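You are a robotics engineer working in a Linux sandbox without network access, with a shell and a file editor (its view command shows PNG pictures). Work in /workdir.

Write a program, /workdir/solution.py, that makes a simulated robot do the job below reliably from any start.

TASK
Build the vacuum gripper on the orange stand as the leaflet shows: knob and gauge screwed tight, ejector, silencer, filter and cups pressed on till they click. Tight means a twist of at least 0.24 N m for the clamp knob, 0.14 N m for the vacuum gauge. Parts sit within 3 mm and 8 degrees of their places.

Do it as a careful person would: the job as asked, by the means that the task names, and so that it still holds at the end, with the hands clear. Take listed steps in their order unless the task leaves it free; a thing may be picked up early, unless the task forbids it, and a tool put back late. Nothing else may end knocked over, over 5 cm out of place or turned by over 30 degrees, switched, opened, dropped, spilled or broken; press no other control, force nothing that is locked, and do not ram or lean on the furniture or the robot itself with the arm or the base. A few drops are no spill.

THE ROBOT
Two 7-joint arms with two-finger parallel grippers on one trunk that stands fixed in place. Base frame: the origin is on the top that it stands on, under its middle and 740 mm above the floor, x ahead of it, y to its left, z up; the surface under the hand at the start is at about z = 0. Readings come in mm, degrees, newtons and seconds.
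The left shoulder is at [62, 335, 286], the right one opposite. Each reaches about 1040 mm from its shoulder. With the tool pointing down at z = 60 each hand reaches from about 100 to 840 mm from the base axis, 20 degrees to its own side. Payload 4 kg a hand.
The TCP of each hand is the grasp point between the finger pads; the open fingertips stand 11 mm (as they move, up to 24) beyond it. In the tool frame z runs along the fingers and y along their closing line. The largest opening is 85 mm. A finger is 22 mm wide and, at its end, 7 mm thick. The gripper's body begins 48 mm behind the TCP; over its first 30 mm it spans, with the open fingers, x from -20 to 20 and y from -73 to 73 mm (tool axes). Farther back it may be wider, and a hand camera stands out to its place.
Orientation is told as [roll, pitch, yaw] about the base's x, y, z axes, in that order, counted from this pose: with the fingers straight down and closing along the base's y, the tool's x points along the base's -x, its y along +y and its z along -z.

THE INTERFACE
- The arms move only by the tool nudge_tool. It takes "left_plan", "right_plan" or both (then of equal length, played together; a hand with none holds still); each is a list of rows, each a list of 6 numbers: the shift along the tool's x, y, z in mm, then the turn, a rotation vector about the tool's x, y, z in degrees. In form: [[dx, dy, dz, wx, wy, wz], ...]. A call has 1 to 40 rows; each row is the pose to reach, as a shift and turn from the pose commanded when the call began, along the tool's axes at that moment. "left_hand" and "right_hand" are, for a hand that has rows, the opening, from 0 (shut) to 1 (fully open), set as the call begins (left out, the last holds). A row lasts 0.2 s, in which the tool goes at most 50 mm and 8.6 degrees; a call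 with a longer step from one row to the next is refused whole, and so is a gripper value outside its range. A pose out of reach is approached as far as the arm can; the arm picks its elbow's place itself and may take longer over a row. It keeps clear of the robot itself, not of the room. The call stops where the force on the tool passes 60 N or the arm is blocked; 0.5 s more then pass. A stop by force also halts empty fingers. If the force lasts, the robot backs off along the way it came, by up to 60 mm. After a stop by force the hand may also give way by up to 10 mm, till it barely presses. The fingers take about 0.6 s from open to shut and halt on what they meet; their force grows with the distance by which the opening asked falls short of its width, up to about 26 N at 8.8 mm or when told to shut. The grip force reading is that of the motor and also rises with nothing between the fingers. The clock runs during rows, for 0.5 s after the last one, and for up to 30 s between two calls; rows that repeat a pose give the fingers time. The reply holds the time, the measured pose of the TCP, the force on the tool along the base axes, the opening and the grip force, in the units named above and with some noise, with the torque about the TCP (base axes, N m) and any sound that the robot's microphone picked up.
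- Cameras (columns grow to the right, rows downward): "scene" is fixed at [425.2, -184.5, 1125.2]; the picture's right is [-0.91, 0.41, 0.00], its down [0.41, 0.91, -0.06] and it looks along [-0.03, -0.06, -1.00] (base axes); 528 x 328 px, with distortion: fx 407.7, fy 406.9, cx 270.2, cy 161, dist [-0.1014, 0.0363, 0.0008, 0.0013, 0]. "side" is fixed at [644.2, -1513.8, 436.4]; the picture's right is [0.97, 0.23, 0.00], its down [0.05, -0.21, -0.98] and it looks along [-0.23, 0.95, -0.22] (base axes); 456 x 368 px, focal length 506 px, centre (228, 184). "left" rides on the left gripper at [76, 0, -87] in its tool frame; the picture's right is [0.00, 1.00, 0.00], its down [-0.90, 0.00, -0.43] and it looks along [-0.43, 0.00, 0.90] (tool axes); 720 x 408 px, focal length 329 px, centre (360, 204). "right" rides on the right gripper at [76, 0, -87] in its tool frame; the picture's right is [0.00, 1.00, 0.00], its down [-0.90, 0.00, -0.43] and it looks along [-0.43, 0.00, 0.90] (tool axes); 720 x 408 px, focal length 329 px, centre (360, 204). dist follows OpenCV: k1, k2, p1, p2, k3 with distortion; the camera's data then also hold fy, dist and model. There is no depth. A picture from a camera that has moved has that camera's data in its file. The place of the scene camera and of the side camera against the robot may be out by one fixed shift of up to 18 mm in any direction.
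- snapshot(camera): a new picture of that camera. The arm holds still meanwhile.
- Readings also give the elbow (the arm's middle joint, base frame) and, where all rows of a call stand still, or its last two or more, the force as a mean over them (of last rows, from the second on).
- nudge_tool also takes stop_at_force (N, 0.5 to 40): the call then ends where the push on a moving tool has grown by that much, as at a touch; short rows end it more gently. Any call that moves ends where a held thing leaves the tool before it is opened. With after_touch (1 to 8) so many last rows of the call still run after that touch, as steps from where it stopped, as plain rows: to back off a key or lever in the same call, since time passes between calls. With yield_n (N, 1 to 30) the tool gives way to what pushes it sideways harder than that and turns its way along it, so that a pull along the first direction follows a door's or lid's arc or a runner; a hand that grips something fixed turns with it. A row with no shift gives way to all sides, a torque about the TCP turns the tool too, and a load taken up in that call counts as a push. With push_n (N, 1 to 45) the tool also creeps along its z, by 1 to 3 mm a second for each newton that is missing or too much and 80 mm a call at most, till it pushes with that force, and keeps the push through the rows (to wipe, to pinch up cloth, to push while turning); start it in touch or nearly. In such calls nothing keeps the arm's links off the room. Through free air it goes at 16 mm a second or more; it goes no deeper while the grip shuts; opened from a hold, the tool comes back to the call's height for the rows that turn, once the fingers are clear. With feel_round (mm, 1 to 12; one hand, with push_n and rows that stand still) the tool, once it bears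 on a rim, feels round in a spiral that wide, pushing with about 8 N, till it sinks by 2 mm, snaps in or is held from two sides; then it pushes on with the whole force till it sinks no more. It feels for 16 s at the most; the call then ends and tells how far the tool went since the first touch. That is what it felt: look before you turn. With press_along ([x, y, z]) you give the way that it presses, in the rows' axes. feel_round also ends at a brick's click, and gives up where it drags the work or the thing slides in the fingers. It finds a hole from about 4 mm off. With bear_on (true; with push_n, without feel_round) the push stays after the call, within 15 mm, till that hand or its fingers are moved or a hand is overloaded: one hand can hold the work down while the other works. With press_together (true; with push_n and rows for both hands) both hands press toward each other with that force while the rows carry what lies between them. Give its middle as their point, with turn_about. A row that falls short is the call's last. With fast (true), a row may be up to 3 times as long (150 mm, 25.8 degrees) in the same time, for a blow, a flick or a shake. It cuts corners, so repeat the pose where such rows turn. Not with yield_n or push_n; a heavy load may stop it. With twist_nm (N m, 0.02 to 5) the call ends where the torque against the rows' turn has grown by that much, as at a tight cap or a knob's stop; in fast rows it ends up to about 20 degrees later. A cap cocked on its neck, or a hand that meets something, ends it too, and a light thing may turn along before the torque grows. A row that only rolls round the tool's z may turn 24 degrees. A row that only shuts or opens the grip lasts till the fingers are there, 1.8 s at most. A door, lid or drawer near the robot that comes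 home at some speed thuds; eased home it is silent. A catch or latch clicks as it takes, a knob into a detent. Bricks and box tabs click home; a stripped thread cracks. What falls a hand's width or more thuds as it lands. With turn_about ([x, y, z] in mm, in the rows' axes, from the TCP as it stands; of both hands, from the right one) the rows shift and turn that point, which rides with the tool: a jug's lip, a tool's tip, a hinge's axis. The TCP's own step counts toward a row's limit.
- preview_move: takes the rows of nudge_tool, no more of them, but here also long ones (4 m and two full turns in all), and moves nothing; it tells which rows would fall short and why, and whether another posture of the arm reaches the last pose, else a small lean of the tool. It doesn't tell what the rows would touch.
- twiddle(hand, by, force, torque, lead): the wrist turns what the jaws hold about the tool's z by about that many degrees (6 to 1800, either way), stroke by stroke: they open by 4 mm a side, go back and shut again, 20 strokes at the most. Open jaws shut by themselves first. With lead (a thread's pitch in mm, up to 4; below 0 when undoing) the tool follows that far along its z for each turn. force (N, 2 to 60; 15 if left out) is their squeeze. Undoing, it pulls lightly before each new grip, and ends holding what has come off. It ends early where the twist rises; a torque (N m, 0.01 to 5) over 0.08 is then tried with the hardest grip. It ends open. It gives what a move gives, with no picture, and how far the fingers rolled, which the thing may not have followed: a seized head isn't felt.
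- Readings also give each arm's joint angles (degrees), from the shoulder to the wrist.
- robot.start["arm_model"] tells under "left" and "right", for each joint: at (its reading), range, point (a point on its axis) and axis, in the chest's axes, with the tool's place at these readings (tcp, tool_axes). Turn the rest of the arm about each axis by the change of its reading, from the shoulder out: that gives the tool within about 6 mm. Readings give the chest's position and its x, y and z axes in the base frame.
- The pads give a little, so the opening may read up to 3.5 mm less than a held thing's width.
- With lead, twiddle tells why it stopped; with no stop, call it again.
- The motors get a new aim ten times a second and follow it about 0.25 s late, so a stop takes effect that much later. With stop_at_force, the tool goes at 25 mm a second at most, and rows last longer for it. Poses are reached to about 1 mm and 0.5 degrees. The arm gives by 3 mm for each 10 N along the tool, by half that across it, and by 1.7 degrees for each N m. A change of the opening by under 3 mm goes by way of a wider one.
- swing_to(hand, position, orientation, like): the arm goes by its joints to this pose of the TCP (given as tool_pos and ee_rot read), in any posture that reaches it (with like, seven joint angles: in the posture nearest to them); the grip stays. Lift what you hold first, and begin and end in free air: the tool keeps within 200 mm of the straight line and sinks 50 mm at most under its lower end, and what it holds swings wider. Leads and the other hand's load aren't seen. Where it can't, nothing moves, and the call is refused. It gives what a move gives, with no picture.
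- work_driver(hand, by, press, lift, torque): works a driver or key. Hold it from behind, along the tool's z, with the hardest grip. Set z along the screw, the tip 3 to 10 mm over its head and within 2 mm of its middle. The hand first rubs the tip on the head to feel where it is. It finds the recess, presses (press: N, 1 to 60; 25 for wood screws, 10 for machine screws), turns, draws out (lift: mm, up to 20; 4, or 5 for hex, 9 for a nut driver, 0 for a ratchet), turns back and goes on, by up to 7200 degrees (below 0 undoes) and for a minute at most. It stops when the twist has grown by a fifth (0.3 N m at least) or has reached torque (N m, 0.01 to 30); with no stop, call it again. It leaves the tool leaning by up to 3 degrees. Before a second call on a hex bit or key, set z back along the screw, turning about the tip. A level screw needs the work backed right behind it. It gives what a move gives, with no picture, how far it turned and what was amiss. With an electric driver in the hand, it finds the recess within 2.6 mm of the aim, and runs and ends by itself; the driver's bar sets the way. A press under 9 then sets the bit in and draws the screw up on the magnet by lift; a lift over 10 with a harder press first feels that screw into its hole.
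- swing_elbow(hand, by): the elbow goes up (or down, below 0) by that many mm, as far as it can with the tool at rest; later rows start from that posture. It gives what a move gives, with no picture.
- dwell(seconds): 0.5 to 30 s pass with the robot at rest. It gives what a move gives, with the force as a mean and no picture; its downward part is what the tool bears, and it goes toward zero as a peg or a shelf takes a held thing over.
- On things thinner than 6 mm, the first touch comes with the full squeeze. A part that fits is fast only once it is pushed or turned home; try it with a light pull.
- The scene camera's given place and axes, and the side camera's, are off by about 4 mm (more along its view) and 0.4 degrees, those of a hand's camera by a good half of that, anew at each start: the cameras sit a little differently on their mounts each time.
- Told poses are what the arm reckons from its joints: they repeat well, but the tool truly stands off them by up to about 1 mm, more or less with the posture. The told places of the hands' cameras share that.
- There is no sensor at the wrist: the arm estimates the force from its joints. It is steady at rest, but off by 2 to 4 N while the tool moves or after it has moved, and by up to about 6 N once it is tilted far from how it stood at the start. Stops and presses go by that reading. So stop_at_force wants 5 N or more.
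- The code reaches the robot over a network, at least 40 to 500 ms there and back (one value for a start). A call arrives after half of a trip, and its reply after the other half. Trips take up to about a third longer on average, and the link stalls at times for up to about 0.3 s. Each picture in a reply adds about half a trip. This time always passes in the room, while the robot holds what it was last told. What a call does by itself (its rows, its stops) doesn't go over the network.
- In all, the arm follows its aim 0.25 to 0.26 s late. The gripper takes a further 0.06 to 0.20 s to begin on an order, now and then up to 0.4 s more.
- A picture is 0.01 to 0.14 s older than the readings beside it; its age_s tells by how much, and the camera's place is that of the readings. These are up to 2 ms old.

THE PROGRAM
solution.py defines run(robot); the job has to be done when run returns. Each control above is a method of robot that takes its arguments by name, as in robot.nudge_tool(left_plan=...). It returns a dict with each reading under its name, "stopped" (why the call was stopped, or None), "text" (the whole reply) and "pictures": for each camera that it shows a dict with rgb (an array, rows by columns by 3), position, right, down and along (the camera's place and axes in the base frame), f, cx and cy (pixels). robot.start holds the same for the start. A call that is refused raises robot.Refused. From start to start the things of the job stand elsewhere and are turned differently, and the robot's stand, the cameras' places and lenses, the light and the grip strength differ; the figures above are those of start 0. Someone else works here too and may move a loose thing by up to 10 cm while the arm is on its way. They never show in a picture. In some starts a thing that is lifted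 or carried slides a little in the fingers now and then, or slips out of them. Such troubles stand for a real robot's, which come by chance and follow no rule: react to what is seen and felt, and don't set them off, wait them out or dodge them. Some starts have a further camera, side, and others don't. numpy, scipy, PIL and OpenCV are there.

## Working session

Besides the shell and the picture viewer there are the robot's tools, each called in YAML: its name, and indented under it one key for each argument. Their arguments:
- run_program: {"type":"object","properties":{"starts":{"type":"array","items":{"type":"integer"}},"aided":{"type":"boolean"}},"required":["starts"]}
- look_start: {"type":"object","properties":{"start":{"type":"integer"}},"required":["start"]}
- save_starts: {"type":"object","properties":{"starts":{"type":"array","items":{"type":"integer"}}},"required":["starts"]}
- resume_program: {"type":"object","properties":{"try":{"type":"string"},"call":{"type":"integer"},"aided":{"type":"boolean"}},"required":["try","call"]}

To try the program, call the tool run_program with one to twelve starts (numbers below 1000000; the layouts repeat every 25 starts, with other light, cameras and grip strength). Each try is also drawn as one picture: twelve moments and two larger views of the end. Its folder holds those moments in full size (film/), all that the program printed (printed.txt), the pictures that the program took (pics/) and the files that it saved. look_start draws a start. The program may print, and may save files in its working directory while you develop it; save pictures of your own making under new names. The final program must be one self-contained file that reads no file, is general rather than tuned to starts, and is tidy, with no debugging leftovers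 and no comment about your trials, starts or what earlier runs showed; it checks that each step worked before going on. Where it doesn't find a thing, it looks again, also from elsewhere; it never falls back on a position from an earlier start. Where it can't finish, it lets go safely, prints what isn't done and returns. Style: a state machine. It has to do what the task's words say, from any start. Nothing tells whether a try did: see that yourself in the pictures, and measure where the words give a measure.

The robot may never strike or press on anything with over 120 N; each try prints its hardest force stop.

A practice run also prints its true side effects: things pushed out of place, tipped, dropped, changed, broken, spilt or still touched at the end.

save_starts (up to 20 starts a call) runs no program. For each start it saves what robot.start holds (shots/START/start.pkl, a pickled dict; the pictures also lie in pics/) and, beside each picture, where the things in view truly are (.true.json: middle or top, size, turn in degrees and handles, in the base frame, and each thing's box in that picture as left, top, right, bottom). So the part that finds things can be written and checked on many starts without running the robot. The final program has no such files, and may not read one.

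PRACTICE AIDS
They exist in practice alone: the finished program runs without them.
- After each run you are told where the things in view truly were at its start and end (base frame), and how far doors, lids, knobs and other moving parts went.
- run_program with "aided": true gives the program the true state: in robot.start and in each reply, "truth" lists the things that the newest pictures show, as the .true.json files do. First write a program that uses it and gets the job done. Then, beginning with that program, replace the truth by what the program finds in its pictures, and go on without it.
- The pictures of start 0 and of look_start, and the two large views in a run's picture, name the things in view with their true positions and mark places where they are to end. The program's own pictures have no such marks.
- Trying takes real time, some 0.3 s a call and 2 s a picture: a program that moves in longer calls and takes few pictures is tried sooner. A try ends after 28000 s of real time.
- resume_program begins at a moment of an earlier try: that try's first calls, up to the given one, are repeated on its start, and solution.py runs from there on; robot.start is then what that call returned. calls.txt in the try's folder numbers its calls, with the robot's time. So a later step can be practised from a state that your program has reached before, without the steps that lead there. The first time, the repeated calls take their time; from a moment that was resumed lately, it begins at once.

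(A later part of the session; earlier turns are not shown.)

```bash
cd /workdir && cat src/f_sight.py src/h_find.py
```

```text
# ---------------------------------------------------------------- pictures

RING = 4.0  # how far round a thing the picture has to show something else


def ramp(values, low, high):
    """Runs from -1 at low to 1 at high."""
    return np.clip((values - low) * (2 / (high - low)) - 1, -1, 1)


def tones(colours):
    """Lightness, and red and blue against green, from the logarithms of colours."""
    return colours.mean(-1), colours[..., 0] - colours[..., 1], colours[..., 2] - colours[..., 1]


class View:
    """A picture of a hand camera. Its hiders are the robot's own parts that stood in front of it."""

    def __init__(self, picture, pose, hiders=()):
        self.rgb = picture["rgb"]
        self.image = cv2.GaussianBlur(self.rgb.astype(np.float32), (0, 0), 0.6)
        self.size = np.array(self.rgb.shape[1::-1])
        self.focal, self.centre = picture["f"], np.array([picture["cx"], picture["cy"]], float)
        self.pose, self.hiders = pose, list(hiders)
        self.paints = self.cover = self.ground = None

    @property
    def eye(self):
        return self.pose[:3, 3]

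    def project(self, points):
        local = (points - self.eye) @ self.pose[:3, :3]
        return self.centre + self.focal * local[..., :2] / np.maximum(local[..., 2:], 1.0)

    def rays(self, pixels):
        flat = (np.asarray(pixels, float) - self.centre) / self.focal
        return unit(np.concatenate([flat, np.ones_like(flat[..., :1])], -1) @ self.pose[:3, :3].T)

    def on_level(self, pixels, height):
        rays = self.rays(pixels)
        return self.eye + rays * (height - self.eye[2]) / np.minimum(rays[..., 2:], -0.05)

    def contains(self, pixels, border=3):
        return ((pixels > border) & (pixels < self.size - 1 - border)).all(-1)

    def shows(self, points, hiders=()):
        """Which points are in the picture with nothing in front of them."""
        shown = self.contains(self.project(points))
        offsets = points[shown] - self.eye
        depth, _ = cast_all([*self.hiders, *hiders], self.eye, unit(offsets))
        shown[shown] = depth > np.linalg.norm(offsets, axis=1) - 0.7
        return shown

    def table_colour(self):
        """The logarithm of the colour that prevails on the table right in front of the robot."""
        points = grid(np.arange(100, 400, 6), np.arange(-400, 400, 6), [0.0])
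        columns, rows = self.project(points[self.shows(points)]).astype(int).T
        colours = np.log(self.image[rows, columns] + 6)
        return np.median(colours - colours[:, 1:2], axis=0) + np.median(colours[:, 1])

    def judge_paints(self, table_colour):
        """Rates each pixel from -1 to 1 for each paint, by its colour against the table around it."""
        colours = np.log(self.image + 6) - table_colour.astype(np.float32)
        coarse = cv2.resize(colours, tuple(self.size // 6), interpolation=cv2.INTER_AREA)
        local = np.zeros_like(coarse)
        for width in (40, 10):
            light, red, blue = tones(coarse - local)
            plain = ((np.hypot(red, blue) < 0.07) & (np.abs(light) < 0.2 + width / 80)).astype(np.float32)
            total = cv2.GaussianBlur(coarse * plain[..., None], (0, 0), width) + 0.02 * local
            local = total / (cv2.GaussianBlur(plain, (0, 0), width)[..., None] + 0.02)
        light, red, blue = tones(colours - cv2.resize(local, tuple(self.size)))
        rules = {
            TABLE: (ramp(np.hypot(red, blue) + 0.1 * np.minimum(light, 0), 0.11, 0.05), ramp(light, -0.9, -0.6)),
            WOOD: (ramp(red, 0.05, 0.13), ramp(red, 0.45, 0.33), ramp(blue + red, -0.25, -0.12), ramp(blue, 0, -0.06)),
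            ORANGE: (ramp(red, 0.28, 0.42), ramp(blue + red, -0.1, 0.1), 0.4 + 0.6 * ramp(blue + red, 0.72, 0.58)),
            RED: (ramp(red, 0.3, 0.5), ramp(blue + red, 0.1, 0.3), 0.5 + 0.5 * ramp(blue + red, 0.45, 0.62)),
            BLUE: (ramp(blue, 0.27, 0.42), ramp(light, -1.1, -0.8)),
            GREEN: (ramp(red, -0.15, -0.3), ramp(blue, 0.15, 0)),
            BRASS: (ramp(blue + red, -0.12, -0.28), ramp(red, -0.2, -0.05)),
            BLACK: (ramp(light - 2 * np.clip(blue, 0, 0.15), -0.6, -0.9), ramp(red, 0.35, 0.2), ramp(blue, -0.4, -0.2)),
            WHITE: (ramp(blue - red + 0.2 * np.maximum(light, 0), 0.06, 0.14), ramp(light, -0.75, -0.45),
                    ramp(np.abs(blue), 0.33, 0.25), ramp(np.abs(red), 0.25, 0.17)),
            SHINY: (0 * light,)}
        self.paints = np.stack([np.min(rules[paint], axis=0) for paint in sorted(rules)]).astype(np.float32)

    def window(self, body, margin=0.0):
        """The corners of a box of pixels round the body."""
        corners = body.shape.middle + (body.shape.half + margin) * grid(*[(-1, 1)] * 3)
        pixels = self.project(carry(body.pose, corners))
        return pixels.min(0), pixels.max(0)

    def expect(self, bodies):
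        """Notes for every other pixel how far off these bodies or the hiders are, and their paint."""
        self.cover = np.full(self.size[::-1] // 2, np.inf, np.float32)
        self.ground = np.full(self.size[::-1] // 2, TABLE, np.uint8)
        for body in [*self.hiders, *bodies]:
            self.expect_also(body)

    def expect_also(self, body):
        low, high = (np.clip(corner / 2 + edge, 0, self.size // 2).astype(int)
                     for corner, edge in zip(self.window(body), (0, 1)))
        columns, rows = grid(np.arange(low[0], high[0]), np.arange(low[1], high[1])).T
        depth, paint = body.cast(self.eye, self.rays(2 * np.c_[columns, rows] + 0.5))
        first = depth < self.cover[rows, columns]
        self.cover[rows[first], columns[first]], self.ground[rows[first], columns[first]] = depth[first], paint[first]

    def gains(self, pixels, paint, depth):
        """How much better than the expected paints the pixels fit this one, and the most that they could."""
        columns, rows = np.moveaxis(np.clip(pixels + 0.5, 0, self.size - 1).astype(int), -1, 0)
        ground = self.ground[rows // 2, columns // 2]
        counts = self.contains(pixels, 1) & (self.cover[rows // 2, columns // 2] > depth) & (ground != paint)
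        gain = (self.paints[paint, rows, columns] - self.paints[ground, rows, columns]) / 2
        return gain * counts, np.where((ground == SHINY) | (paint == SHINY), 0.5, 1.0) * counts

    def rate(self, body, offsets, samples):
        """Per offset of the body, for its own pixels and for those round it: gain, weight in sight, whole weight."""
        sums = np.zeros((len(offsets), 2, 3))
        low, high = self.window(body, RING)
        distance = np.linalg.norm(body.middle - self.eye)
        if (high < 0).any() or (low > self.size).any() or (high - low).max() > 3 * self.size[0]:
            return sums
        step = max(1.0, math.sqrt(np.prod(high - low)) / samples)
        axes = [np.arange(a, b, step) for a, b in zip(low.round(), high)]
        pixels = grid(*axes)
        rays = self.rays(pixels)
        depth, paint = body.cast(self.eye, rays)
        weight = np.where(paint == SHINY, 0.4, 1.0)
        white = paint == WHITE
        if white.any():
            facing_up = body.distance(self.eye + rays[white] * depth[white, None] + 0.5 * UP) / 0.5
            weight[white] = np.clip(2 * facing_up - 0.4, 0.1, 1)
        width = 2 * max(1, round(RING * self.focal / distance / step)) + 1
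        spread = cv2.dilate(paint.astype(np.uint8).reshape(len(axes[0]), -1), np.ones((width, width), np.uint8)).ravel()
        moves = self.project(body.middle + offsets)[:, None] - self.project(body.middle)
        own, ring = paint > 0, (paint == 0) & (spread > 0)
        gain, most = self.gains(pixels[own] + moves, paint[own], depth[own] - 1)
        sums[:, 0] = np.c_[gain @ weight[own], most @ weight[own], np.full(len(offsets), weight[own].sum())]
        gain, most = self.gains(pixels[ring] + moves, spread[ring], distance - body.shape.half.min())
        sums[:, 1] = np.c_[-gain.sum(1), most.sum(1), np.full(len(offsets), ring.sum())]
        return sums * step ** 2

    def nearest_edges(self, pixels, normals, reach):
        """How far along each normal the picture has an edge, and how much that edge counts."""
        steps = np.arange(-reach - 1, reach + 1.01, 0.5)
        profile = 0
        for aside in (-1, 0, 1):
            places = pixels + aside * normals[:, ::-1] * (1, -1)
            places = (places[:, None] + normals[:, None] * steps[:, None]).astype(np.float32)
            profile += cv2.remap(self.image, places, None, cv2.INTER_CUBIC, borderMode=cv2.BORDER_REPLICATE) / 3
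        slope = np.linalg.norm(profile[:, 2:] - profile[:, :-2], axis=2)
        before, peak, after, steps = slope[:, :-2], slope[:, 1:-1], slope[:, 2:], steps[2:-2]
        merit = ((peak >= after) & (peak > before)) * np.sqrt(peak) * np.exp(-0.5 * (steps / reach) ** 2)
        best = np.arange(len(pixels)), merit.argmax(1)
        bend = np.minimum(before[best] - 2 * peak[best] + after[best], -1e-6)
        offsets = steps[best[1]] + np.clip(0.25 * (before[best] - after[best]) / bend, -0.5, 0.5)
        return offsets, np.clip((peak[best] - 3) / 15, 0, 1) * (merit[best] > 0)


def edge_equations(view, bodies, hiders, anchor, reach):
    """Per visible edge point: its pixels per step of the anchor, its offset and its weight."""
    edges = []
    for body in bodies:
        found = body.shape.edges(carry(inverse(body.pose), view.eye))
        edges.append(np.c_[carry(body.pose, found[:, :3]), found[:, 3:] @ body.pose[:3, :3].T])
    edges = np.vstack(edges)
    points, directions = np.hsplit(edges[view.shows(edges[:, :3], [*bodies, *hiders])], 2)
    if not len(points):
        return np.zeros((0, 8))
    pixels = view.project(points)
    normals = unit(view.project(points + 0.1 * directions) - pixels)[:, ::-1] * (1, -1)
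    axes = anchor[:3, :3].T
    moves = [*axes, *(np.radians(np.cross(axis, points - anchor[:3, 3])) for axis in axes)]
    rates = [((view.project(points + 0.01 * move) - pixels) * normals).sum(1) * 100 for move in moves]
    return np.column_stack([*rates, *view.nearest_edges(pixels, normals, reach)])


def fit_edges(views, bodies, spread, reaches, hiders=(), anchor=None):
    """Moves the bodies as one till their edges lie on those in the views.

    The spread tells how far they may be expected to shift and turn, in the anchor's axes.
    Returns the move, as a pose to put in front of theirs, and the share of the edges that were found.
    """
    anchor = bodies[0].pose if anchor is None else anchor
    stiffness = np.diag(1 / np.maximum(spread, 1e-3) ** 2)
    total, move, share = np.zeros(6), np.eye(4), 0.0
    for reach in reaches:
        moved = [Body(body.shape, move @ body.pose) for body in bodies]
        rows = np.vstack([edge_equations(view, moved, hiders, move @ anchor, reach) for view in views])
        if len(rows) < 8:
            return move, 0.0
        rates, offsets, weights = rows[:, :6], rows[:, 6], rows[:, 7]
        step = np.zeros(6)
        for _ in range(8):
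            trust = weights / (1 + (4 * (rates @ step - offsets) / reach) ** 2)
            step = np.linalg.solve(rates.T @ (trust[:, None] * rates) + stiffness,
                                   rates.T @ (trust * offsets) - stiffness @ total)
        total += step
        move = anchor @ shift(*total[:3]) @ turn(*total[3:]) @ inverse(anchor)
        share = float(np.mean(np.sqrt(weights) * (np.abs(rates @ step - offsets) < 0.8)))
    return move, share


def calibrate_lens(pictures):
    """The camera's true pose in the tool's axes, from where the open fingers show in its pictures."""
    pads = Body(pad_shape(FULL_OPENING), np.eye(4))
    move, _ = fit_edges([View(picture, LENS) for picture in pictures], [pads], (2.5, 2.5, 5, 0.2, 0.2, 0.2),
                        (16, 12, 8, 6, 4, 3, 2, 2, 1.5), anchor=LENS)
    return inverse(move) @ LENS


# ---------------------------------------------------------------- finding things

CELL = 3.0
MAP_X, MAP_Y = np.arange(-150, 850, CELL), np.arange(-850, 850, CELL)
GOOD, CERTAIN = 0.5, 0.68

BOARD = Shape([box(0, 305, 210, 0.6, SHINY)])
FOOT = Shape([box(0, 2, 210, 96.5, SHINY, y=96.5, edges="")])
WALL = Shape([box(0, 1500, 1500, 200, SHINY, y=393, edges="")])


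def leaflet_bodies(pose):
    """The leaflet, its foot and the wall, from the middle of its bottom edge; y points at the wall."""
    return [Body(BOARD, pose @ turn(x=-30)), Body(FOOT, pose), Body(WALL, pose)]


def find_leaflet(views, stand):
    """The leaflet's pose: that which best parts the table from what stands behind it."""
    eyes, rays, table = [], [], []
    for view in views:
        pixels = grid(*(np.arange(5, size, 9) for size in view.size))
        pixels = pixels[np.isinf(view.cover[pixels[:, 1] // 2, pixels[:, 0] // 2])]
        eyes.append(np.tile(view.eye, (len(pixels), 1)))
        rays.append(view.rays(pixels))
        table.append(view.paints[[TABLE, WOOD]][:, pixels[:, 1], pixels[:, 0]].max(0))
    eyes, rays, table = np.vstack(eyes) - stand.pose[:3, 3], np.vstack(rays), np.concatenate(table)
    floor = eyes - rays * eyes[:, 2:] / rays[:, 2:]
    lean = turn(x=-30)[:3, :3]

    def merit(yaw, back, asides):
        axes = turn(z=yaw)[:3, :3]
        x, y, _ = (floor @ axes - (0, back, 0)).T
        start, way = (eyes @ axes - (0, back, 0)) @ lean, rays @ axes @ lean
        across, _, height = (start - way * start[:, 1:2] / way[:, 1:2]).T
        across = np.where((way[:, 1] > 0) & (height < 305), across, np.inf)
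        hidden = (y > 193) | (y > 0) & ((np.abs(x - asides[:, None]) < 210) | (np.abs(across - asides[:, None]) < 210))
        return -(hidden @ (table + 0.3))

    best = np.array([-90.0, 150.0, 0.0])
    for steps, counts in (((6, 20, 20), (13, 5, 10)), ((2, 6, 6), (3, 3, 3)), ((0.7, 2, 2), (2, 2, 2))):
        yaws, backs, asides = (middle + step * np.arange(-n, n + 1) for middle, step, n in zip(best, steps, counts))
        merits = [merit(yaw, back, asides) for yaw, back in grid(yaws, backs)]
        best = grid(yaws, backs, asides)[np.argmax(merits)]
    return shift(*stand.pose[:2, 3]) @ turn(z=best[0]) @ shift(best[2], best[1])


def map_table(views):
    """For each cell of the map: how far it lies inside the outline of what the views show of the table."""
    points = grid(MAP_X, MAP_Y, [0.0])
    gain, most = np.sum([view.gains(view.project(points), BLUE, np.linalg.norm(points - view.eye, axis=1) - 15)
                         for view in views], axis=0)
    bare = (gain < -0.7 * most).astype(np.uint8).reshape(len(MAP_X), -1)
    count, labels, sizes, _ = cv2.connectedComponentsWithStats(cv2.erode(bare, np.ones((3, 3), np.uint8)))
    inside = np.zeros_like(bare)
    if count > 1:
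        cv2.fillConvexPoly(inside, cv2.convexHull(np.argwhere(labels == 1 + sizes[1:, 4].argmax())[:, ::-1]), 1)
    return CELL * cv2.distanceTransform(inside, cv2.DIST_L2, 5)


def spots(views, kind, region, level):
    """Places within the region where a paint of this kind shows that nothing known accounts for, best first."""
    (x, y), radius = region
    xs, ys = MAP_X[np.abs(MAP_X - x) < radius + 60], MAP_Y[np.abs(MAP_Y - y) < radius + 60]
    found = []
    for paint, height, size in kind.marks:
        points = grid(xs, ys, [level + height])
        total, count = np.zeros((2, len(xs), len(ys)))
        for view in views:
            distance = np.linalg.norm(points - view.eye, axis=1)
            gain, most = view.gains(view.project(points), paint, distance - 15)
            total += (np.maximum(gain, 0) / distance ** 3).reshape(total.shape)
            count += ((most > 0) / distance ** 3).reshape(total.shape)
        inner, outer = (cv2.GaussianBlur(total, (0, 0), size * part / CELL)
                        / (cv2.GaussianBlur(count, (0, 0), size * part / CELL) + 1e-10) for part in (0.5, 1.5))
        merit = (inner - 1.2 * outer) * (count > 0)
        width = 2 * int(size / CELL) + 1
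        for i, j in np.argwhere((merit > 0.04) & (merit == cv2.dilate(merit, np.ones((width, width), np.uint8)))):
            if apart((xs[i], ys[j]), (x, y)) < radius:
                found.append((merit[i, j], xs[i], ys[j]))
    return [np.array(spot[1:]) for spot in sorted(found, reverse=True)]


def resting(kind, place, yaw, tilt, level=0.0):
    """The pose of a thing that rests with its middle over the place. Its x is the side that is uppermost."""
    pose = turn(z=yaw) @ turn(y=-tilt)
    middle = carry(pose, kind.shape.middle)
    return shift(place[0] - middle[0], place[1] - middle[1], level + kind.shape.depth_along(-pose[2, :3])) @ pose


@dataclass
class Ground:
    """What things may stand on: a level plane and the furniture on it."""
    level: float
    furniture: list

    def levels(self, kind, place, doubt):
        """The heights that a thing may stand on, whose place is known to within the doubt."""
        levels = {self.level}
        for support in self.furniture if kind.width and not self.level else ():
            x, y, _ = carry(inverse(support.pose), (*place[:2], 0))
            base, post = support.shape.solids[:2]
            outside = max(abs(x) - base.a, abs(y) - base.b)
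            if support.kind is REST and kind is WASHER and math.hypot(x, y) < 8 + doubt:
                return {post.z1}
            if outside < -doubt:
                return {base.z1}
            if outside < doubt:
                levels.add(base.z1)
        return levels


def qualities(views, body, offsets, slack=False):
    """From 0 to 1, how well the views show the body at each of a square of offsets.

    With slack, each view may put the body one offset further, since no two of them agree exactly.
    """
    rated = np.array([view.rate(body, offsets, 24) for view in views])
    if slack and len(views) > 1:
        side, steps = math.isqrt(len(offsets)), grid((0, -1, 1), (0, -1, 1))
        for sums in rated:
            gain = np.pad(sums[:, :, 0].sum(1).reshape(side, side), 1, constant_values=-np.inf)
            choice = np.argmax([np.roll(gain, -step, (0, 1))[1:-1, 1:-1].ravel() for step in steps], axis=0)
            sums[:] = (sums + 2 * sums[np.arange(len(offsets)) + steps[choice] @ (side, 1)]) / 3
    gain, seen = rated[..., 0].sum(0), rated[..., 1].sum(0)
    whole = rated[rated[:, :, 0, 1].max(1).argmax(), ..., 2]
    shares = gain / (np.maximum(seen, (0.65, 0.5) * whole) + 10)
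    return 0.7 * shares.min(1) + 0.3 * shares.max(1)


def best_fit(views, kind, place, tilt, level):
    """The thing of this kind and tilt that best fits the views near the place."""
    span = 360 / (kind.sides or (2 if kind is SLEEVE and tilt == LYING else 1))
    yaw_step = 15 if kind.sides else {0: 0, LEANING: 45, INVERTED: 0}.get(tilt, 30)
    yaws = np.arange(0, span, yaw_step or span)
    step, count = max(3.0, kind.shape.reach / 12), 4 if kind.shape.reach < 60 else 6
    for stage in range(3):
        offsets = grid(*[step * np.arange(-count, count + 1)] * 2, [0.0])
        rated = np.array([qualities(views, Body(kind.shape, resting(kind, place, yaw, tilt, level)), offsets, stage > 0)
                          for yaw in yaws])
        turned, moved = np.unravel_index(rated.argmax(), rated.shape)
        place, yaw, quality = place + offsets[moved, :2], yaws[turned], rated.max()
        if quality < 0.15:
            break
        step, count, yaw_step = max(step / 2, 1.0), 3 - stage, yaw_step / 2
        yaws = np.unique(yaw + yaw_step * np.arange(-1, 2))
    return Thing.at(kind, resting(kind, place, yaw, tilt, level), quality)


def polish(views, thing, hiders):
    """Brings a thing's edges onto those in the views, and tells what share of them it found."""
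    tilt = tilt_of(thing.pose)
    lean = 8 if 5 < tilt < 45 else 0
    yaw = 6 if thing.kind.sides or 45 < tilt < 135 else 0
    scale = max(view.focal / np.linalg.norm(view.eye - thing.middle) for view in views)
    move, share = fit_edges(views, [thing], (3, 3, 0.5 + lean / 3, lean, lean, yaw),
                            (1.5 + 2 * scale, 1.5 + scale, 2, 1.5), hiders, shift(*thing.middle))
    thing.pose = move @ thing.pose
    return share


def key_merit(views, kind, pose, hiders):
    """How clearly the views show the holes and pins that tell a thing's sides apart, where this pose has them."""
    key, rest = (Body(Shape(solids), pose) for solids in (kind.shape.solids[-kind.keys:], kind.shape.solids[:-kind.keys]))
    rows = np.vstack([edge_equations(view, [key], [rest, *hiders], pose, 2) for view in views])
    return float(np.sum(rows[:, 7] * (np.abs(rows[:, 6]) < 1.2)) / (len(rows) + 20))


def orient(views, thing, hiders):
    """The thing with its edges fitted, and turned by its sides till its holes and pins are where the views show them."""
    kind, options = thing.kind, []
    for yaw in range(0, 360, 360 // kind.sides if kind.keys else 360):
        for slide in (0, -8, 8) if kind is FRAME else (0,):
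            option = Thing.at(kind, thing.pose @ turn(z=yaw) @ shift(slide))
            option.quality = (thing.quality + polish(views, option, hiders)) / 2
            options.append(option)
    return max(options, key=lambda option: option.quality + (kind.keys and key_merit(views, kind, option.pose, hiders)))


def recognise(views, kind, place, ground, hiders):
    """The thing of this kind that best fits the views near the place, however it lies, by its paints and its edges."""
    point = np.r_[place, ground.level + 10]
    views = sorted((view for view in views if view.contains(view.project(point), -40)),
                   key=lambda view: np.linalg.norm(view.eye - point))[:4]
    best, promise = Thing.at(kind, shift(*point), 0.0), 0.0
    for tilt in kind.tilts if views else ():
        for level in ground.levels(kind, place, 14):
            thing = best_fit(views, kind, place, tilt, level)
            promise = max(promise, thing.quality)
            if thing.quality > 0.3:
                thing = orient(views, thing, hiders)
                thing.quality -= {0: 0.0, LEANING: 0.07}.get(tilt, 0.02)
                thing.quality -= 0.08 * (level not in ground.levels(kind, thing.middle, 3))
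                thing.quality -= 0.03 * max(-2 - clearance(thing.balls(), ground.furniture), 0)
                best = max(best, thing, key=lambda thing: thing.quality)
        if promise < 0.05 or best.quality > 0.78:
            break
    return best
```

```bash
cd /workdir && cat src/i_world.py src/j_plan.py
```

```text
# ---------------------------------------------------------------- what is where

EVERYWHERE = ((300.0, 0.0), 850.0)
TABLE_TOP = Body(Shape([box(-400, 0, 2000, 2000, TABLE)]), np.eye(4))
MAST = [Body(Shape([drum(0, 84, 60, SHINY), box(80, 114, 110, 32, SHINY, x=-22)]), np.eye(4)),
        Body(Shape([drum(0, 900, 26, SHINY)]), shift(0, 0, 100) @ turn(y=-18))]
ARM_BASE = Shape([drum(0, 160, 50, SHINY), drum(160, 340, 56, SHINY)])


def levelled(pose, height):
    return shift(pose[0, 3], pose[1, 3], height) @ turn(z=heading(pose[:, 0]))


class World:
    """What the robot has seen of its table, and how many steps of the leaflet are done."""

    def __init__(self, arms):
        self.room = [*MAST, *(Body(ARM_BASE, shift(*arm.chain.shoulder[:2])) for arm in arms)]
        self.furniture, self.loose = [], []
        self.stand = self.leaflet = self.frame_pose = None
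        self.inland_map = np.zeros((len(MAP_X), len(MAP_Y)))
        self.done = 0

    def seat(self, step):
        """The pose of a step's part once it is home."""
        on_stand = self.stand.pose @ shift(*LEAFLET[1].place)
        frame_pose = on_stand if self.frame_pose is None else self.frame_pose
        if step.kind is FRAME:
            return frame_pose
        return (self.stand.pose if step.base is STAND else frame_pose) @ shift(*step.place)

    def assembly(self, steps):
        return [Thing.at(step.kind, self.seat(step)) for step in LEAFLET[:steps]]

    def bodies(self, without=None):
        return [*self.room, *self.furniture, *self.assembly(self.done), *(p for p in self.loose if p is not without)]

    def missing(self, held=None):
        """How many of each kind are still needed and not known to be anywhere."""
        return (Counter(step.kind for step in LEAFLET[self.done:])
                - Counter(part.kind for part in [*self.loose, held] if part))

    def inland(self, places):
        """How far inside the table's edge these places are."""
        cells = (np.asarray(places)[..., :2] - (MAP_X[0], MAP_Y[0])) / CELL
        rows, columns = np.moveaxis(np.clip(cells, 0, np.array(self.inland_map.shape) - 1).astype(int), -1, 0)
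        return self.inland_map[rows, columns]

    def expect(self, views, held=None):
        for view in views:
            view.expect([*self.bodies(), *filter(None, [held])])

    def detect(self, views, wanted, region, level=0.0, least=GOOD):
        """Finds the wanted number of each kind in the region, or one more if it is plain; the views then expect them."""
        ground, known, candidates, found = Ground(level, self.furniture), self.bodies(), [], []
        for kind, count in wanted.items():
            tried = []
            for place in [p for p in spots(views, kind, region, level) if self.inland(p) > 4][:2 * count + 4]:
                if sum(thing.quality > CERTAIN for thing in tried) >= max(count, 1):
                    break
                if all(apart(place, thing.middle) > kind.shape.half[1] or thing.quality < GOOD for thing in tried):
                    tried.append(recognise(views, kind, place, ground, known))
                    tried[-1].quality -= 0.1 * (not kind.sides and clearance(tried[-1].balls(), self.room) < 12)
            candidates += tried
        for thing in sorted(candidates, key=lambda thing: -thing.quality):
            count = sum(other.kind is thing.kind for other in found)
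            if (thing.quality > (least if count < wanted[thing.kind] else CERTAIN) and count <= wanted[thing.kind]
                    and clearance(thing.balls(), [*known, *found]) > -5):
                found.append(thing)
        for view, thing in itertools.product(views, found):
            view.expect_also(thing)
        return found

    def find_stand(self, views):
        """Finds the stand and the leaflet behind it, and tells whether that worked."""
        self.expect(views)
        self.inland_map = map_table(views)
        self.furniture = self.detect(views, {STAND: 1}, EVERYWHERE)
        if self.furniture:
            self.stand = self.furniture[0]
            pose = find_leaflet(views, self.stand)
            move, _ = fit_edges(views, leaflet_bodies(pose)[:1], (6, 6, 0, 0, 0, 1.5), (6, 4, 3, 2), anchor=pose)
            self.leaflet = move @ pose
            self.room += leaflet_bodies(self.leaflet)
        return bool(self.furniture)

    def find_furniture(self, views):
        """Finds the trays, and which way the stand is turned; its pin is likeliest away from the leaflet."""
        self.expect(views)
        polish(views, self.stand, self.room)
        for kind in (WIDE_TRAY, NARROW_TRAY, REST):
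            self.furniture += self.detect(views, {kind: 1}, EVERYWHERE, least=0.35)
        self.stand.pose = max((self.stand.pose @ turn(z=yaw) for yaw in range(0, 360, 90)), key=lambda pose: (
            key_merit(views, STAND, pose, self.room) + 0.1 * pose[:, 1] @ self.leaflet[:, 1]))

    def confirm(self, view, part):
        """Whether a close view agrees with where the part is thought to be. If so, the part is fitted to it."""
        others = self.bodies(part)
        view.expect(others)
        gain, seen, whole = view.rate(part, np.zeros((1, 3)), 24)[0, 0]
        if seen < 0.3 * whole:
            return gain >= 0
        offsets = grid(*[np.arange(-6, 6.1, 1.5)] * 2, [0.0])
        rated = qualities([view], part, offsets) - 0.02 * np.linalg.norm(offsets, axis=1)
        fits = [replace(part, pose=shift(*offset) @ part.pose) for offset in (np.zeros(3), offsets[rated.argmax()])]
        shares = [polish([view], fit, others) for fit in fits]
        quality = (rated.max() + max(shares)) / 2
        if quality < 0.45 + 0.1 * seen / whole or quality < 0.75 and quality + 0.06 < recognise(
                [view], part.kind, part.middle[:2], Ground(0.0, self.furniture), others).quality:
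            return False
        part.pose, part.quality = fits[np.argmax(shares)].pose, quality
        return True

    def update(self, views, region, held=None, level=0.0):
        """Forgets the loose parts that the views miss, and adds those that have turned up in the region."""
        loose, self.loose = self.loose, []
        self.expect(views, held)
        offsets = grid(*[np.arange(-4.0, 5, 2)] * 2, [0.0])
        for part in loose:
            gain, seen, whole = np.array([view.rate(part, offsets, 16)[:, 0] for view in views]).T
            if gain.sum(1).max() >= -0.1 * whole.max():
                self.loose.append(part)
        for view, part in itertools.product(views, self.loose):
            view.expect_also(part)
        missing = self.missing(held)
        kinds = dict.fromkeys(step.kind for step in LEAFLET[self.done:])
        self.loose += self.detect(views, {kind: 1 for kind in kinds if kind.sides and missing[kind]}, region, level)
        self.loose += self.detect(views, {kind: missing[kind] for kind in kinds if not kind.sides}, region, level)

    def refit(self, view, hiders=()):
        """Fits the stand and the frame on it to a close view of them."""
        reaches, mounted = (8, 5, 3, 2, 1.5), self.assembly(self.done)
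        self.stand.pose = levelled(self.stand.pose, 0)
        move, _ = fit_edges([view], [self.stand], (1.5, 1.5, 0.6, 0, 0, 0.7), reaches, [*mounted, *self.loose, *hiders])
        self.stand.pose = move @ self.stand.pose
        if self.frame_pose is not None:
            self.frame_pose = levelled(self.frame_pose, LEAFLET[1].place[2])
            move, _ = fit_edges([view], [Body(FRAME.shape, self.frame_pose)], (2, 2, 0.6, 0, 0, 3), (12, *reaches),
                                [*mounted[2:], *hiders])
            self.frame_pose = move @ self.frame_pose


# ---------------------------------------------------------------- planning

LOOK_RISE = 62.0   # the hand looks at a part from this high above its grasp
HOVER = 9.0        # and at a pin with the part this high above it
CARRY_LEVEL = 150.0
OVER = turn(z=180)


@dataclass(eq=False)
class Plan:
    """One trip of a part: to its step of the leaflet or, with no step, to another place on the table."""
    arm: Arm
    part: Thing
    start: np.ndarray   # the part's pose, rolled to suit the hold
    hold: np.ndarray    # the tool's pose in the part's axes
    opening: float
    tilt: float         # of the part when it is put down
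    cost: float
    goal: np.ndarray = None
    step: Step = None

    @property
    def grasp(self):
        return self.start @ self.hold


def wide_opening(kind):
    """The opening for a look at a part, which keeps the fingers out of the picture."""
    return min(max(kind.width + 20, 56), FULL_OPENING)


def tip_height(tool, opening):
    return carry(tool, grid((-11, 11), (-opening / 2 - 7, opening / 2 + 7), [tip_length(opening)]))[:, 2].min()


def straight_hold(kind):
    return shift(z=kind.tip + tip_length(kind.width)) @ DOWNWARD


@cache
def slanted_hold(kind, slant, tilt, goal):
    """The best hold at a slant to the part's axis whose fingertips clear the table at both tilts, or None."""
    if slant == 0:
        return straight_hold(kind)
    tips = grid(np.arange(-12.0, 13), [0.0], np.arange(-4, kind.shape.height + 5))
    across, _, upward = turn(y=slant)[:3, :3].T
    clear = np.ones(len(tips), bool)
    for rest in (tilt, goal):
        up = turn(y=rest)[:3, 2]
        clear &= tips @ up - 11 * abs(across @ up) > (-3 if kind is WASHER else 1.6) - kind.shape.depth_along(-up)
    band = grid([0.0], [0.0], np.linspace(*kind.band, 12)) - tips[:, None]
    depth = np.minimum(band @ upward, 11 - np.abs(band @ across))
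    contact = clear * (np.clip(depth / 3, 0, 1) + np.clip(depth / 100, 0, 1)).mean(1)
    if contact.max() * np.ptp(kind.band) < 2.5:
        return None
    return shift(*tips[contact.argmax()]) @ turn(y=slant) @ DOWNWARD @ shift(z=-tip_length(kind.width))


def ways_to_hold(part, slants):
    """Yields the part's pose, rolled or turned end for end where that looks the same, a hold and the tilt it leads to."""
    kind, tilt = part.kind, tilt_of(part.pose)
    lying = 45 < tilt < 135
    rolls = [0] if lying else np.arange(0, 360, 360 / (kind.sides or 24))
    poses = [part.pose]
    if kind is SLEEVE and lying:
        poses.append(part.pose @ shift(z=kind.shape.height) @ turn(x=180))
    for slant in slants:
        goal = 0 if slant <= 50 else LYING
        hold = slanted_hold(kind, slant, round(tilt) if tilt > 45 else 0, goal) if abs(slant - tilt) < 53 else None
        for pose, roll in itertools.product(poses, rolls) if hold is not None else ():
            for side in (hold, hold @ OVER) if slant else (hold,):
                yield (pose, turn(z=roll) @ side, goal) if kind.sides else (pose @ turn(z=roll), side, goal)


class Planner:
    """Chooses grasps, and places for the parts, that the arms can reach without touching anything else."""

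    def __init__(self, arms, world):
        self.arms, self.world = arms, world
        self.parking = {}
        self.failures = []

    def other(self, arm):
        return self.arms[arm is self.arms[0]]

    def choose_parking(self):
        """For each arm, the pose farthest to its side that keeps clear of the wall."""
        for arm in self.arms:
            poses = [arm.beside_shoulder(outward, 260, 480) for outward in (70, 40, 10, -20, -50)]
            hand = hand_balls(FULL_OPENING)
            self.parking[arm] = max(poses, key=lambda pose: clearance(carry_balls(pose, hand), self.world.room, 50))

    def obstacles(self, arm, without=None, steps=0):
        """All that the arm has to keep clear of, with the other arm parked and at least so many steps done."""
        other = self.other(arm)
        return [*self.world.bodies(without), *self.world.assembly(steps)[self.world.done:],
                *other.bodies(other.chain.solve(self.parking[other]))]

    def leeway(self, arm, tool, opening, obstacles, rise=LOOK_RISE, top_opening=None):
        """The gap round the hand as it comes straight down to the pose; below zero where it can't."""
        joints = [arm.chain.solve(lifted(tool, height)) for height in (0, rise)]
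        if min(map(arm.chain.slack, joints)) < 5 or tip_height(tool, opening) < 0.4:
            return -1.0
        hand = hand_balls(opening)
        balls = [arm.balls(joints[0], hand), arm.balls(joints[1], hand_balls(top_opening or opening)),
                 *(carry_balls(lifted(tool, height), hand) for height in np.arange(8, rise, 14))]
        bulky = balls[0][balls[0][:, 3] > 12]
        slabs = [body for body in obstacles if body in self.world.furniture]
        balls = np.vstack(balls)
        return min(clearance(balls, [body for body in obstacles if body not in slabs], 12) - 1.5,
                   2 * clearance(balls, slabs, 6) - 1, (bulky[:, 2] - bulky[:, 3]).min() - 6)

    def effort(self, arm, tool):
        """A small cost for a long way from where the arm is, and a large one for a pose that failed before."""
        way = difference(arm.aim, tool)
        cost = min(np.linalg.norm(way[:2]) / 60, 2) + min(np.linalg.norm(way[3:]) / 20, 1)
        cost += np.abs(arm.chain.solve(tool) - arm.read("joint angles")).max() / 100
        cost += max(15 - arm.chain.slack(arm.chain.solve(tool)), 0) / 3
        return cost + 12 * sum(name == arm.name and np.linalg.norm(difference(pose, tool)) < 35
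                               for name, pose in self.failures)

    def grasps(self, part, slants, arms=None, steps=0):
        """Yields the ways to pick the part up."""
        width = part.kind.width
        for arm in arms or self.arms:
            obstacles = self.obstacles(arm, part, steps)
            for pose, hold, tilt in ways_to_hold(part, slants):
                tool = pose @ hold
                if not arm.reaches(tool) or clearance(carry_balls(tool, hand_balls(width + 14)), [part]) < 3:
                    continue
                for play in (14, 8):
                    gap = self.leeway(arm, tool, width + play, obstacles, top_opening=wide_opening(part.kind))
                    if gap > (2 if play > 8 else 0):
                        cost = self.effort(arm, tool) - gap + (14 - play) + angle_between(tool[:3, 2], -UP) / 10
                        yield Plan(arm, part, pose, hold, width + play, tilt, cost - 10 * part.quality)
                        break

    def mounting(self, arm, step, hold):
        """The best pose to bring a part that is held like this home in, or None."""
        seat, obstacles = self.world.seat(step), self.obstacles(arm, steps=LEAFLET.index(step))
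        options = []
        for yaw in [0] if step.kind.sides else range(0, 360, 15):
            tool = seat @ turn(z=yaw) @ hold
            gap = self.leeway(arm, lifted(tool, 2), step.kind.width + 10, obstacles, step.top - step.place[2] + HOVER)
            if gap > 0:
                outside = apart(carry(tool, LENS[:3, 3]), self.world.stand.middle) / 40
                options.append((self.effort(arm, tool) + outside - gap, yaw))
        return seat @ turn(z=min(options)[1]) if options else None

    def mount(self, parts, step, steps=0, arms=None):
        """Yields the plans that take one of the parts straight to its step, best first."""
        plans = [plan for part in parts if tilt_of(part.pose) < 45 for plan in self.grasps(part, [0], arms, steps)]
        goals = {}
        for plan in sorted(plans, key=lambda plan: plan.cost):
            key = plan.arm, plan.hold.tobytes()
            if key not in goals:
                goals[key] = self.mounting(plan.arm, step, plan.hold)
            if goals[key] is not None:
                yield replace(plan, goal=goals[key], step=step)

    def free_place(self, plan):
        """A pose on the open table to put the plan's part in, from which it can go on, or None."""
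        kind, world, steps = plan.part.kind, self.world, len(LEAFLET)
        obstacles = self.obstacles(plan.arm, plan.part, steps)
        places = grid(np.arange(110.0, 600, 20), np.arange(-600.0, 600, 20), [25.0])
        free = np.min([body.distance(places + height * UP) for body in obstacles for height in (-20, 30)], axis=0)
        free = np.minimum(free - kind.shape.half[:2].min(), world.inland(places) - 90)
        costs = np.linalg.norm(places - plan.part.middle, axis=1) + np.linalg.norm(places - world.stand.middle, axis=1)
        costs -= 5 * np.minimum(free, 60)
        step = next(step for step in LEAFLET[world.done:] if step.kind is kind)
        mounters = [arm for arm in self.arms if kind.sides or self.mounting(arm, step, straight_hold(kind)) is not None]
        for place in places[free > 24][np.argsort(costs[free > 24])][:200]:
            for yaw in heading(plan.start[:, 1]) - 90 + np.array([0, 30, -30, 60, -60, 90, -90, 135, -135, 180]):
                goal = resting(kind, place, yaw, plan.tilt)
                there = Thing.at(kind, goal)
                goal = lifted(goal, max(0.5 - tip_height(goal @ plan.hold, kind.width), 0))
                tool = goal @ plan.hold
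                if (self.leeway(plan.arm, tool, plan.opening, obstacles) > 5 and self.effort(plan.arm, tool) < 12
                        and clearance(there.balls(), obstacles) > 18):
                    onward = (self.grasps(there, [40, 50], None, steps) if plan.tilt
                              else self.mount([there], step, steps, mounters))
                    if any(later.opening > kind.width + 8 and later.arm.reaches(later.grasp, 12) for later in onward):
                        return goal
                    if not plan.tilt and not kind.sides:
                        break
        return None

    def move(self, part):
        """A plan that puts the part on the open table, upright or a stage nearer to that, or None."""
        for slants in ([0], [15, 30, 40, 50], [130, 140], [90, 70, 110]):
            tried = set()
            for plan in sorted(self.grasps(part, slants), key=lambda plan: plan.cost):
                key = plan.arm, round(tilt_of(plan.hold)), plan.hold[2, 0] > 0
                if key not in tried:
                    tried.add(key)
                    plan.goal = self.free_place(plan)
                    if plan.goal is not None:
                        return plan
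        return None

    def in_the_way(self, part):
        """Whether the part would hinder the plate or the frame, or be hard to get at once they are on."""
        if part.kind.sides or apart(part.middle, self.world.stand.middle) > 230:
            return False
        if clearance(part.balls(), self.world.assembly(2)) < 22:
            return True
        steps = max(index for index, step in enumerate(LEAFLET) if step.kind is part.kind)
        slants = [0] if tilt_of(part.pose) < 45 else [40, 50, 130, 140]

        def widest(steps):
            return max((self.leeway(plan.arm, plan.grasp, part.kind.width + 14, self.obstacles(plan.arm, part, steps))
                        for plan in self.grasps(part, slants, steps=steps)), default=-1)

        later = widest(steps)
        return later < 6 and later < widest(0) - 0.5

    def next_plan(self):
        """What to carry next: a part that is in the way, the next step's part, or one that hinders its grasp."""
        world, step = self.world, LEAFLET[self.world.done]
        if step.kind in (PLATE, FRAME):
            nearest = sorted(world.loose, key=lambda part: min(apart(part.middle, arm.aim[:2, 3]) for arm in self.arms))
            plan = next(filter(None, map(self.move, filter(self.in_the_way, nearest))), None)
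            if plan:
                return plan
        parts = [part for part in world.loose if part.kind is step.kind]
        crowded = [*parts, Thing.at(step.kind, world.seat(step))] if parts else []
        neighbours = [other for other in world.loose if other not in parts and clearance(other.balls(), crowded, 50) < 50]
        return next(itertools.chain(self.mount(parts, step), filter(None, map(self.move, parts + neighbours))), None)

    def lookouts(self, region, height, views):
        """Yields arms and poses to look from, till the views, which the caller adds to, show the region well."""
        (x, y), radius = region
        spacing = min(radius / 7, 35)
        cells = grid(np.arange(x - radius, x + radius, spacing), np.arange(y - radius, y + radius, spacing), [16.0])
        reach = np.min([np.linalg.norm(cells - arm.chain.shoulder, axis=1) for arm in self.arms], axis=0)
        fixed = [*self.world.room, *self.world.furniture, *self.world.assembly(self.world.done)]
        open_cells = np.min([body.distance(cells) for body in fixed], axis=0) > 5
        cells = cells[(np.linalg.norm(cells[:, :2] - (x, y), axis=1) < radius) & (reach < 790) & (cells[:, 0] > -40)
                      & open_cells & (carry(inverse(self.world.leaflet), cells)[:, 1] < 193)]

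        def sight(view):
            near = np.clip(2.6 - np.linalg.norm(cells - view.eye, axis=1) / (0.65 * (height + 87)), 0, 1)
            return near * view.shows(cells, fixed)

        options, lens = [], {"rgb": np.zeros((2, 2, 3), np.uint8), "f": 329, "cx": 360, "cy": 204}
        stride = min(radius, 150)
        for arm in self.arms:
            obstacles = self.obstacles(arm)
            for px, py, yaw in grid(np.arange(130, 600, stride), np.arange(-570, 600, stride), range(0, 360, 45)):
                pose = shift(px, py, height) @ turn(z=yaw) @ DOWNWARD
                if (apart((px, py), (x, y)) < radius + 60 and arm.reaches(pose, 12) and clearance(
                        arm.balls(arm.chain.solve(pose), hand_balls(FULL_OPENING)), obstacles, 40) >= 40):
                    view = View(lens, pose @ LENS, [Body(finger_shape(FULL_OPENING), pose)])
                    view.size = 2 * view.centre
                    options.append((arm, pose, sight(view)))
        for _ in range(10):
            seen = sum(map(sight, views), np.zeros(len(cells)))
            need = np.clip(1.7 - seen, 0, None) * np.where(self.world.inland(cells) > 0, 1, np.clip(0.5 - seen, 0, 1))
            gains = [np.minimum(need, adds) @ need / (1 + self.effort(arm, pose) / 8) for arm, pose, adds in options]
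            if max(gains, default=0) < 0.008 * len(cells) + 1:
                return
            yield options.pop(int(np.argmax(gains)))[:2]
```

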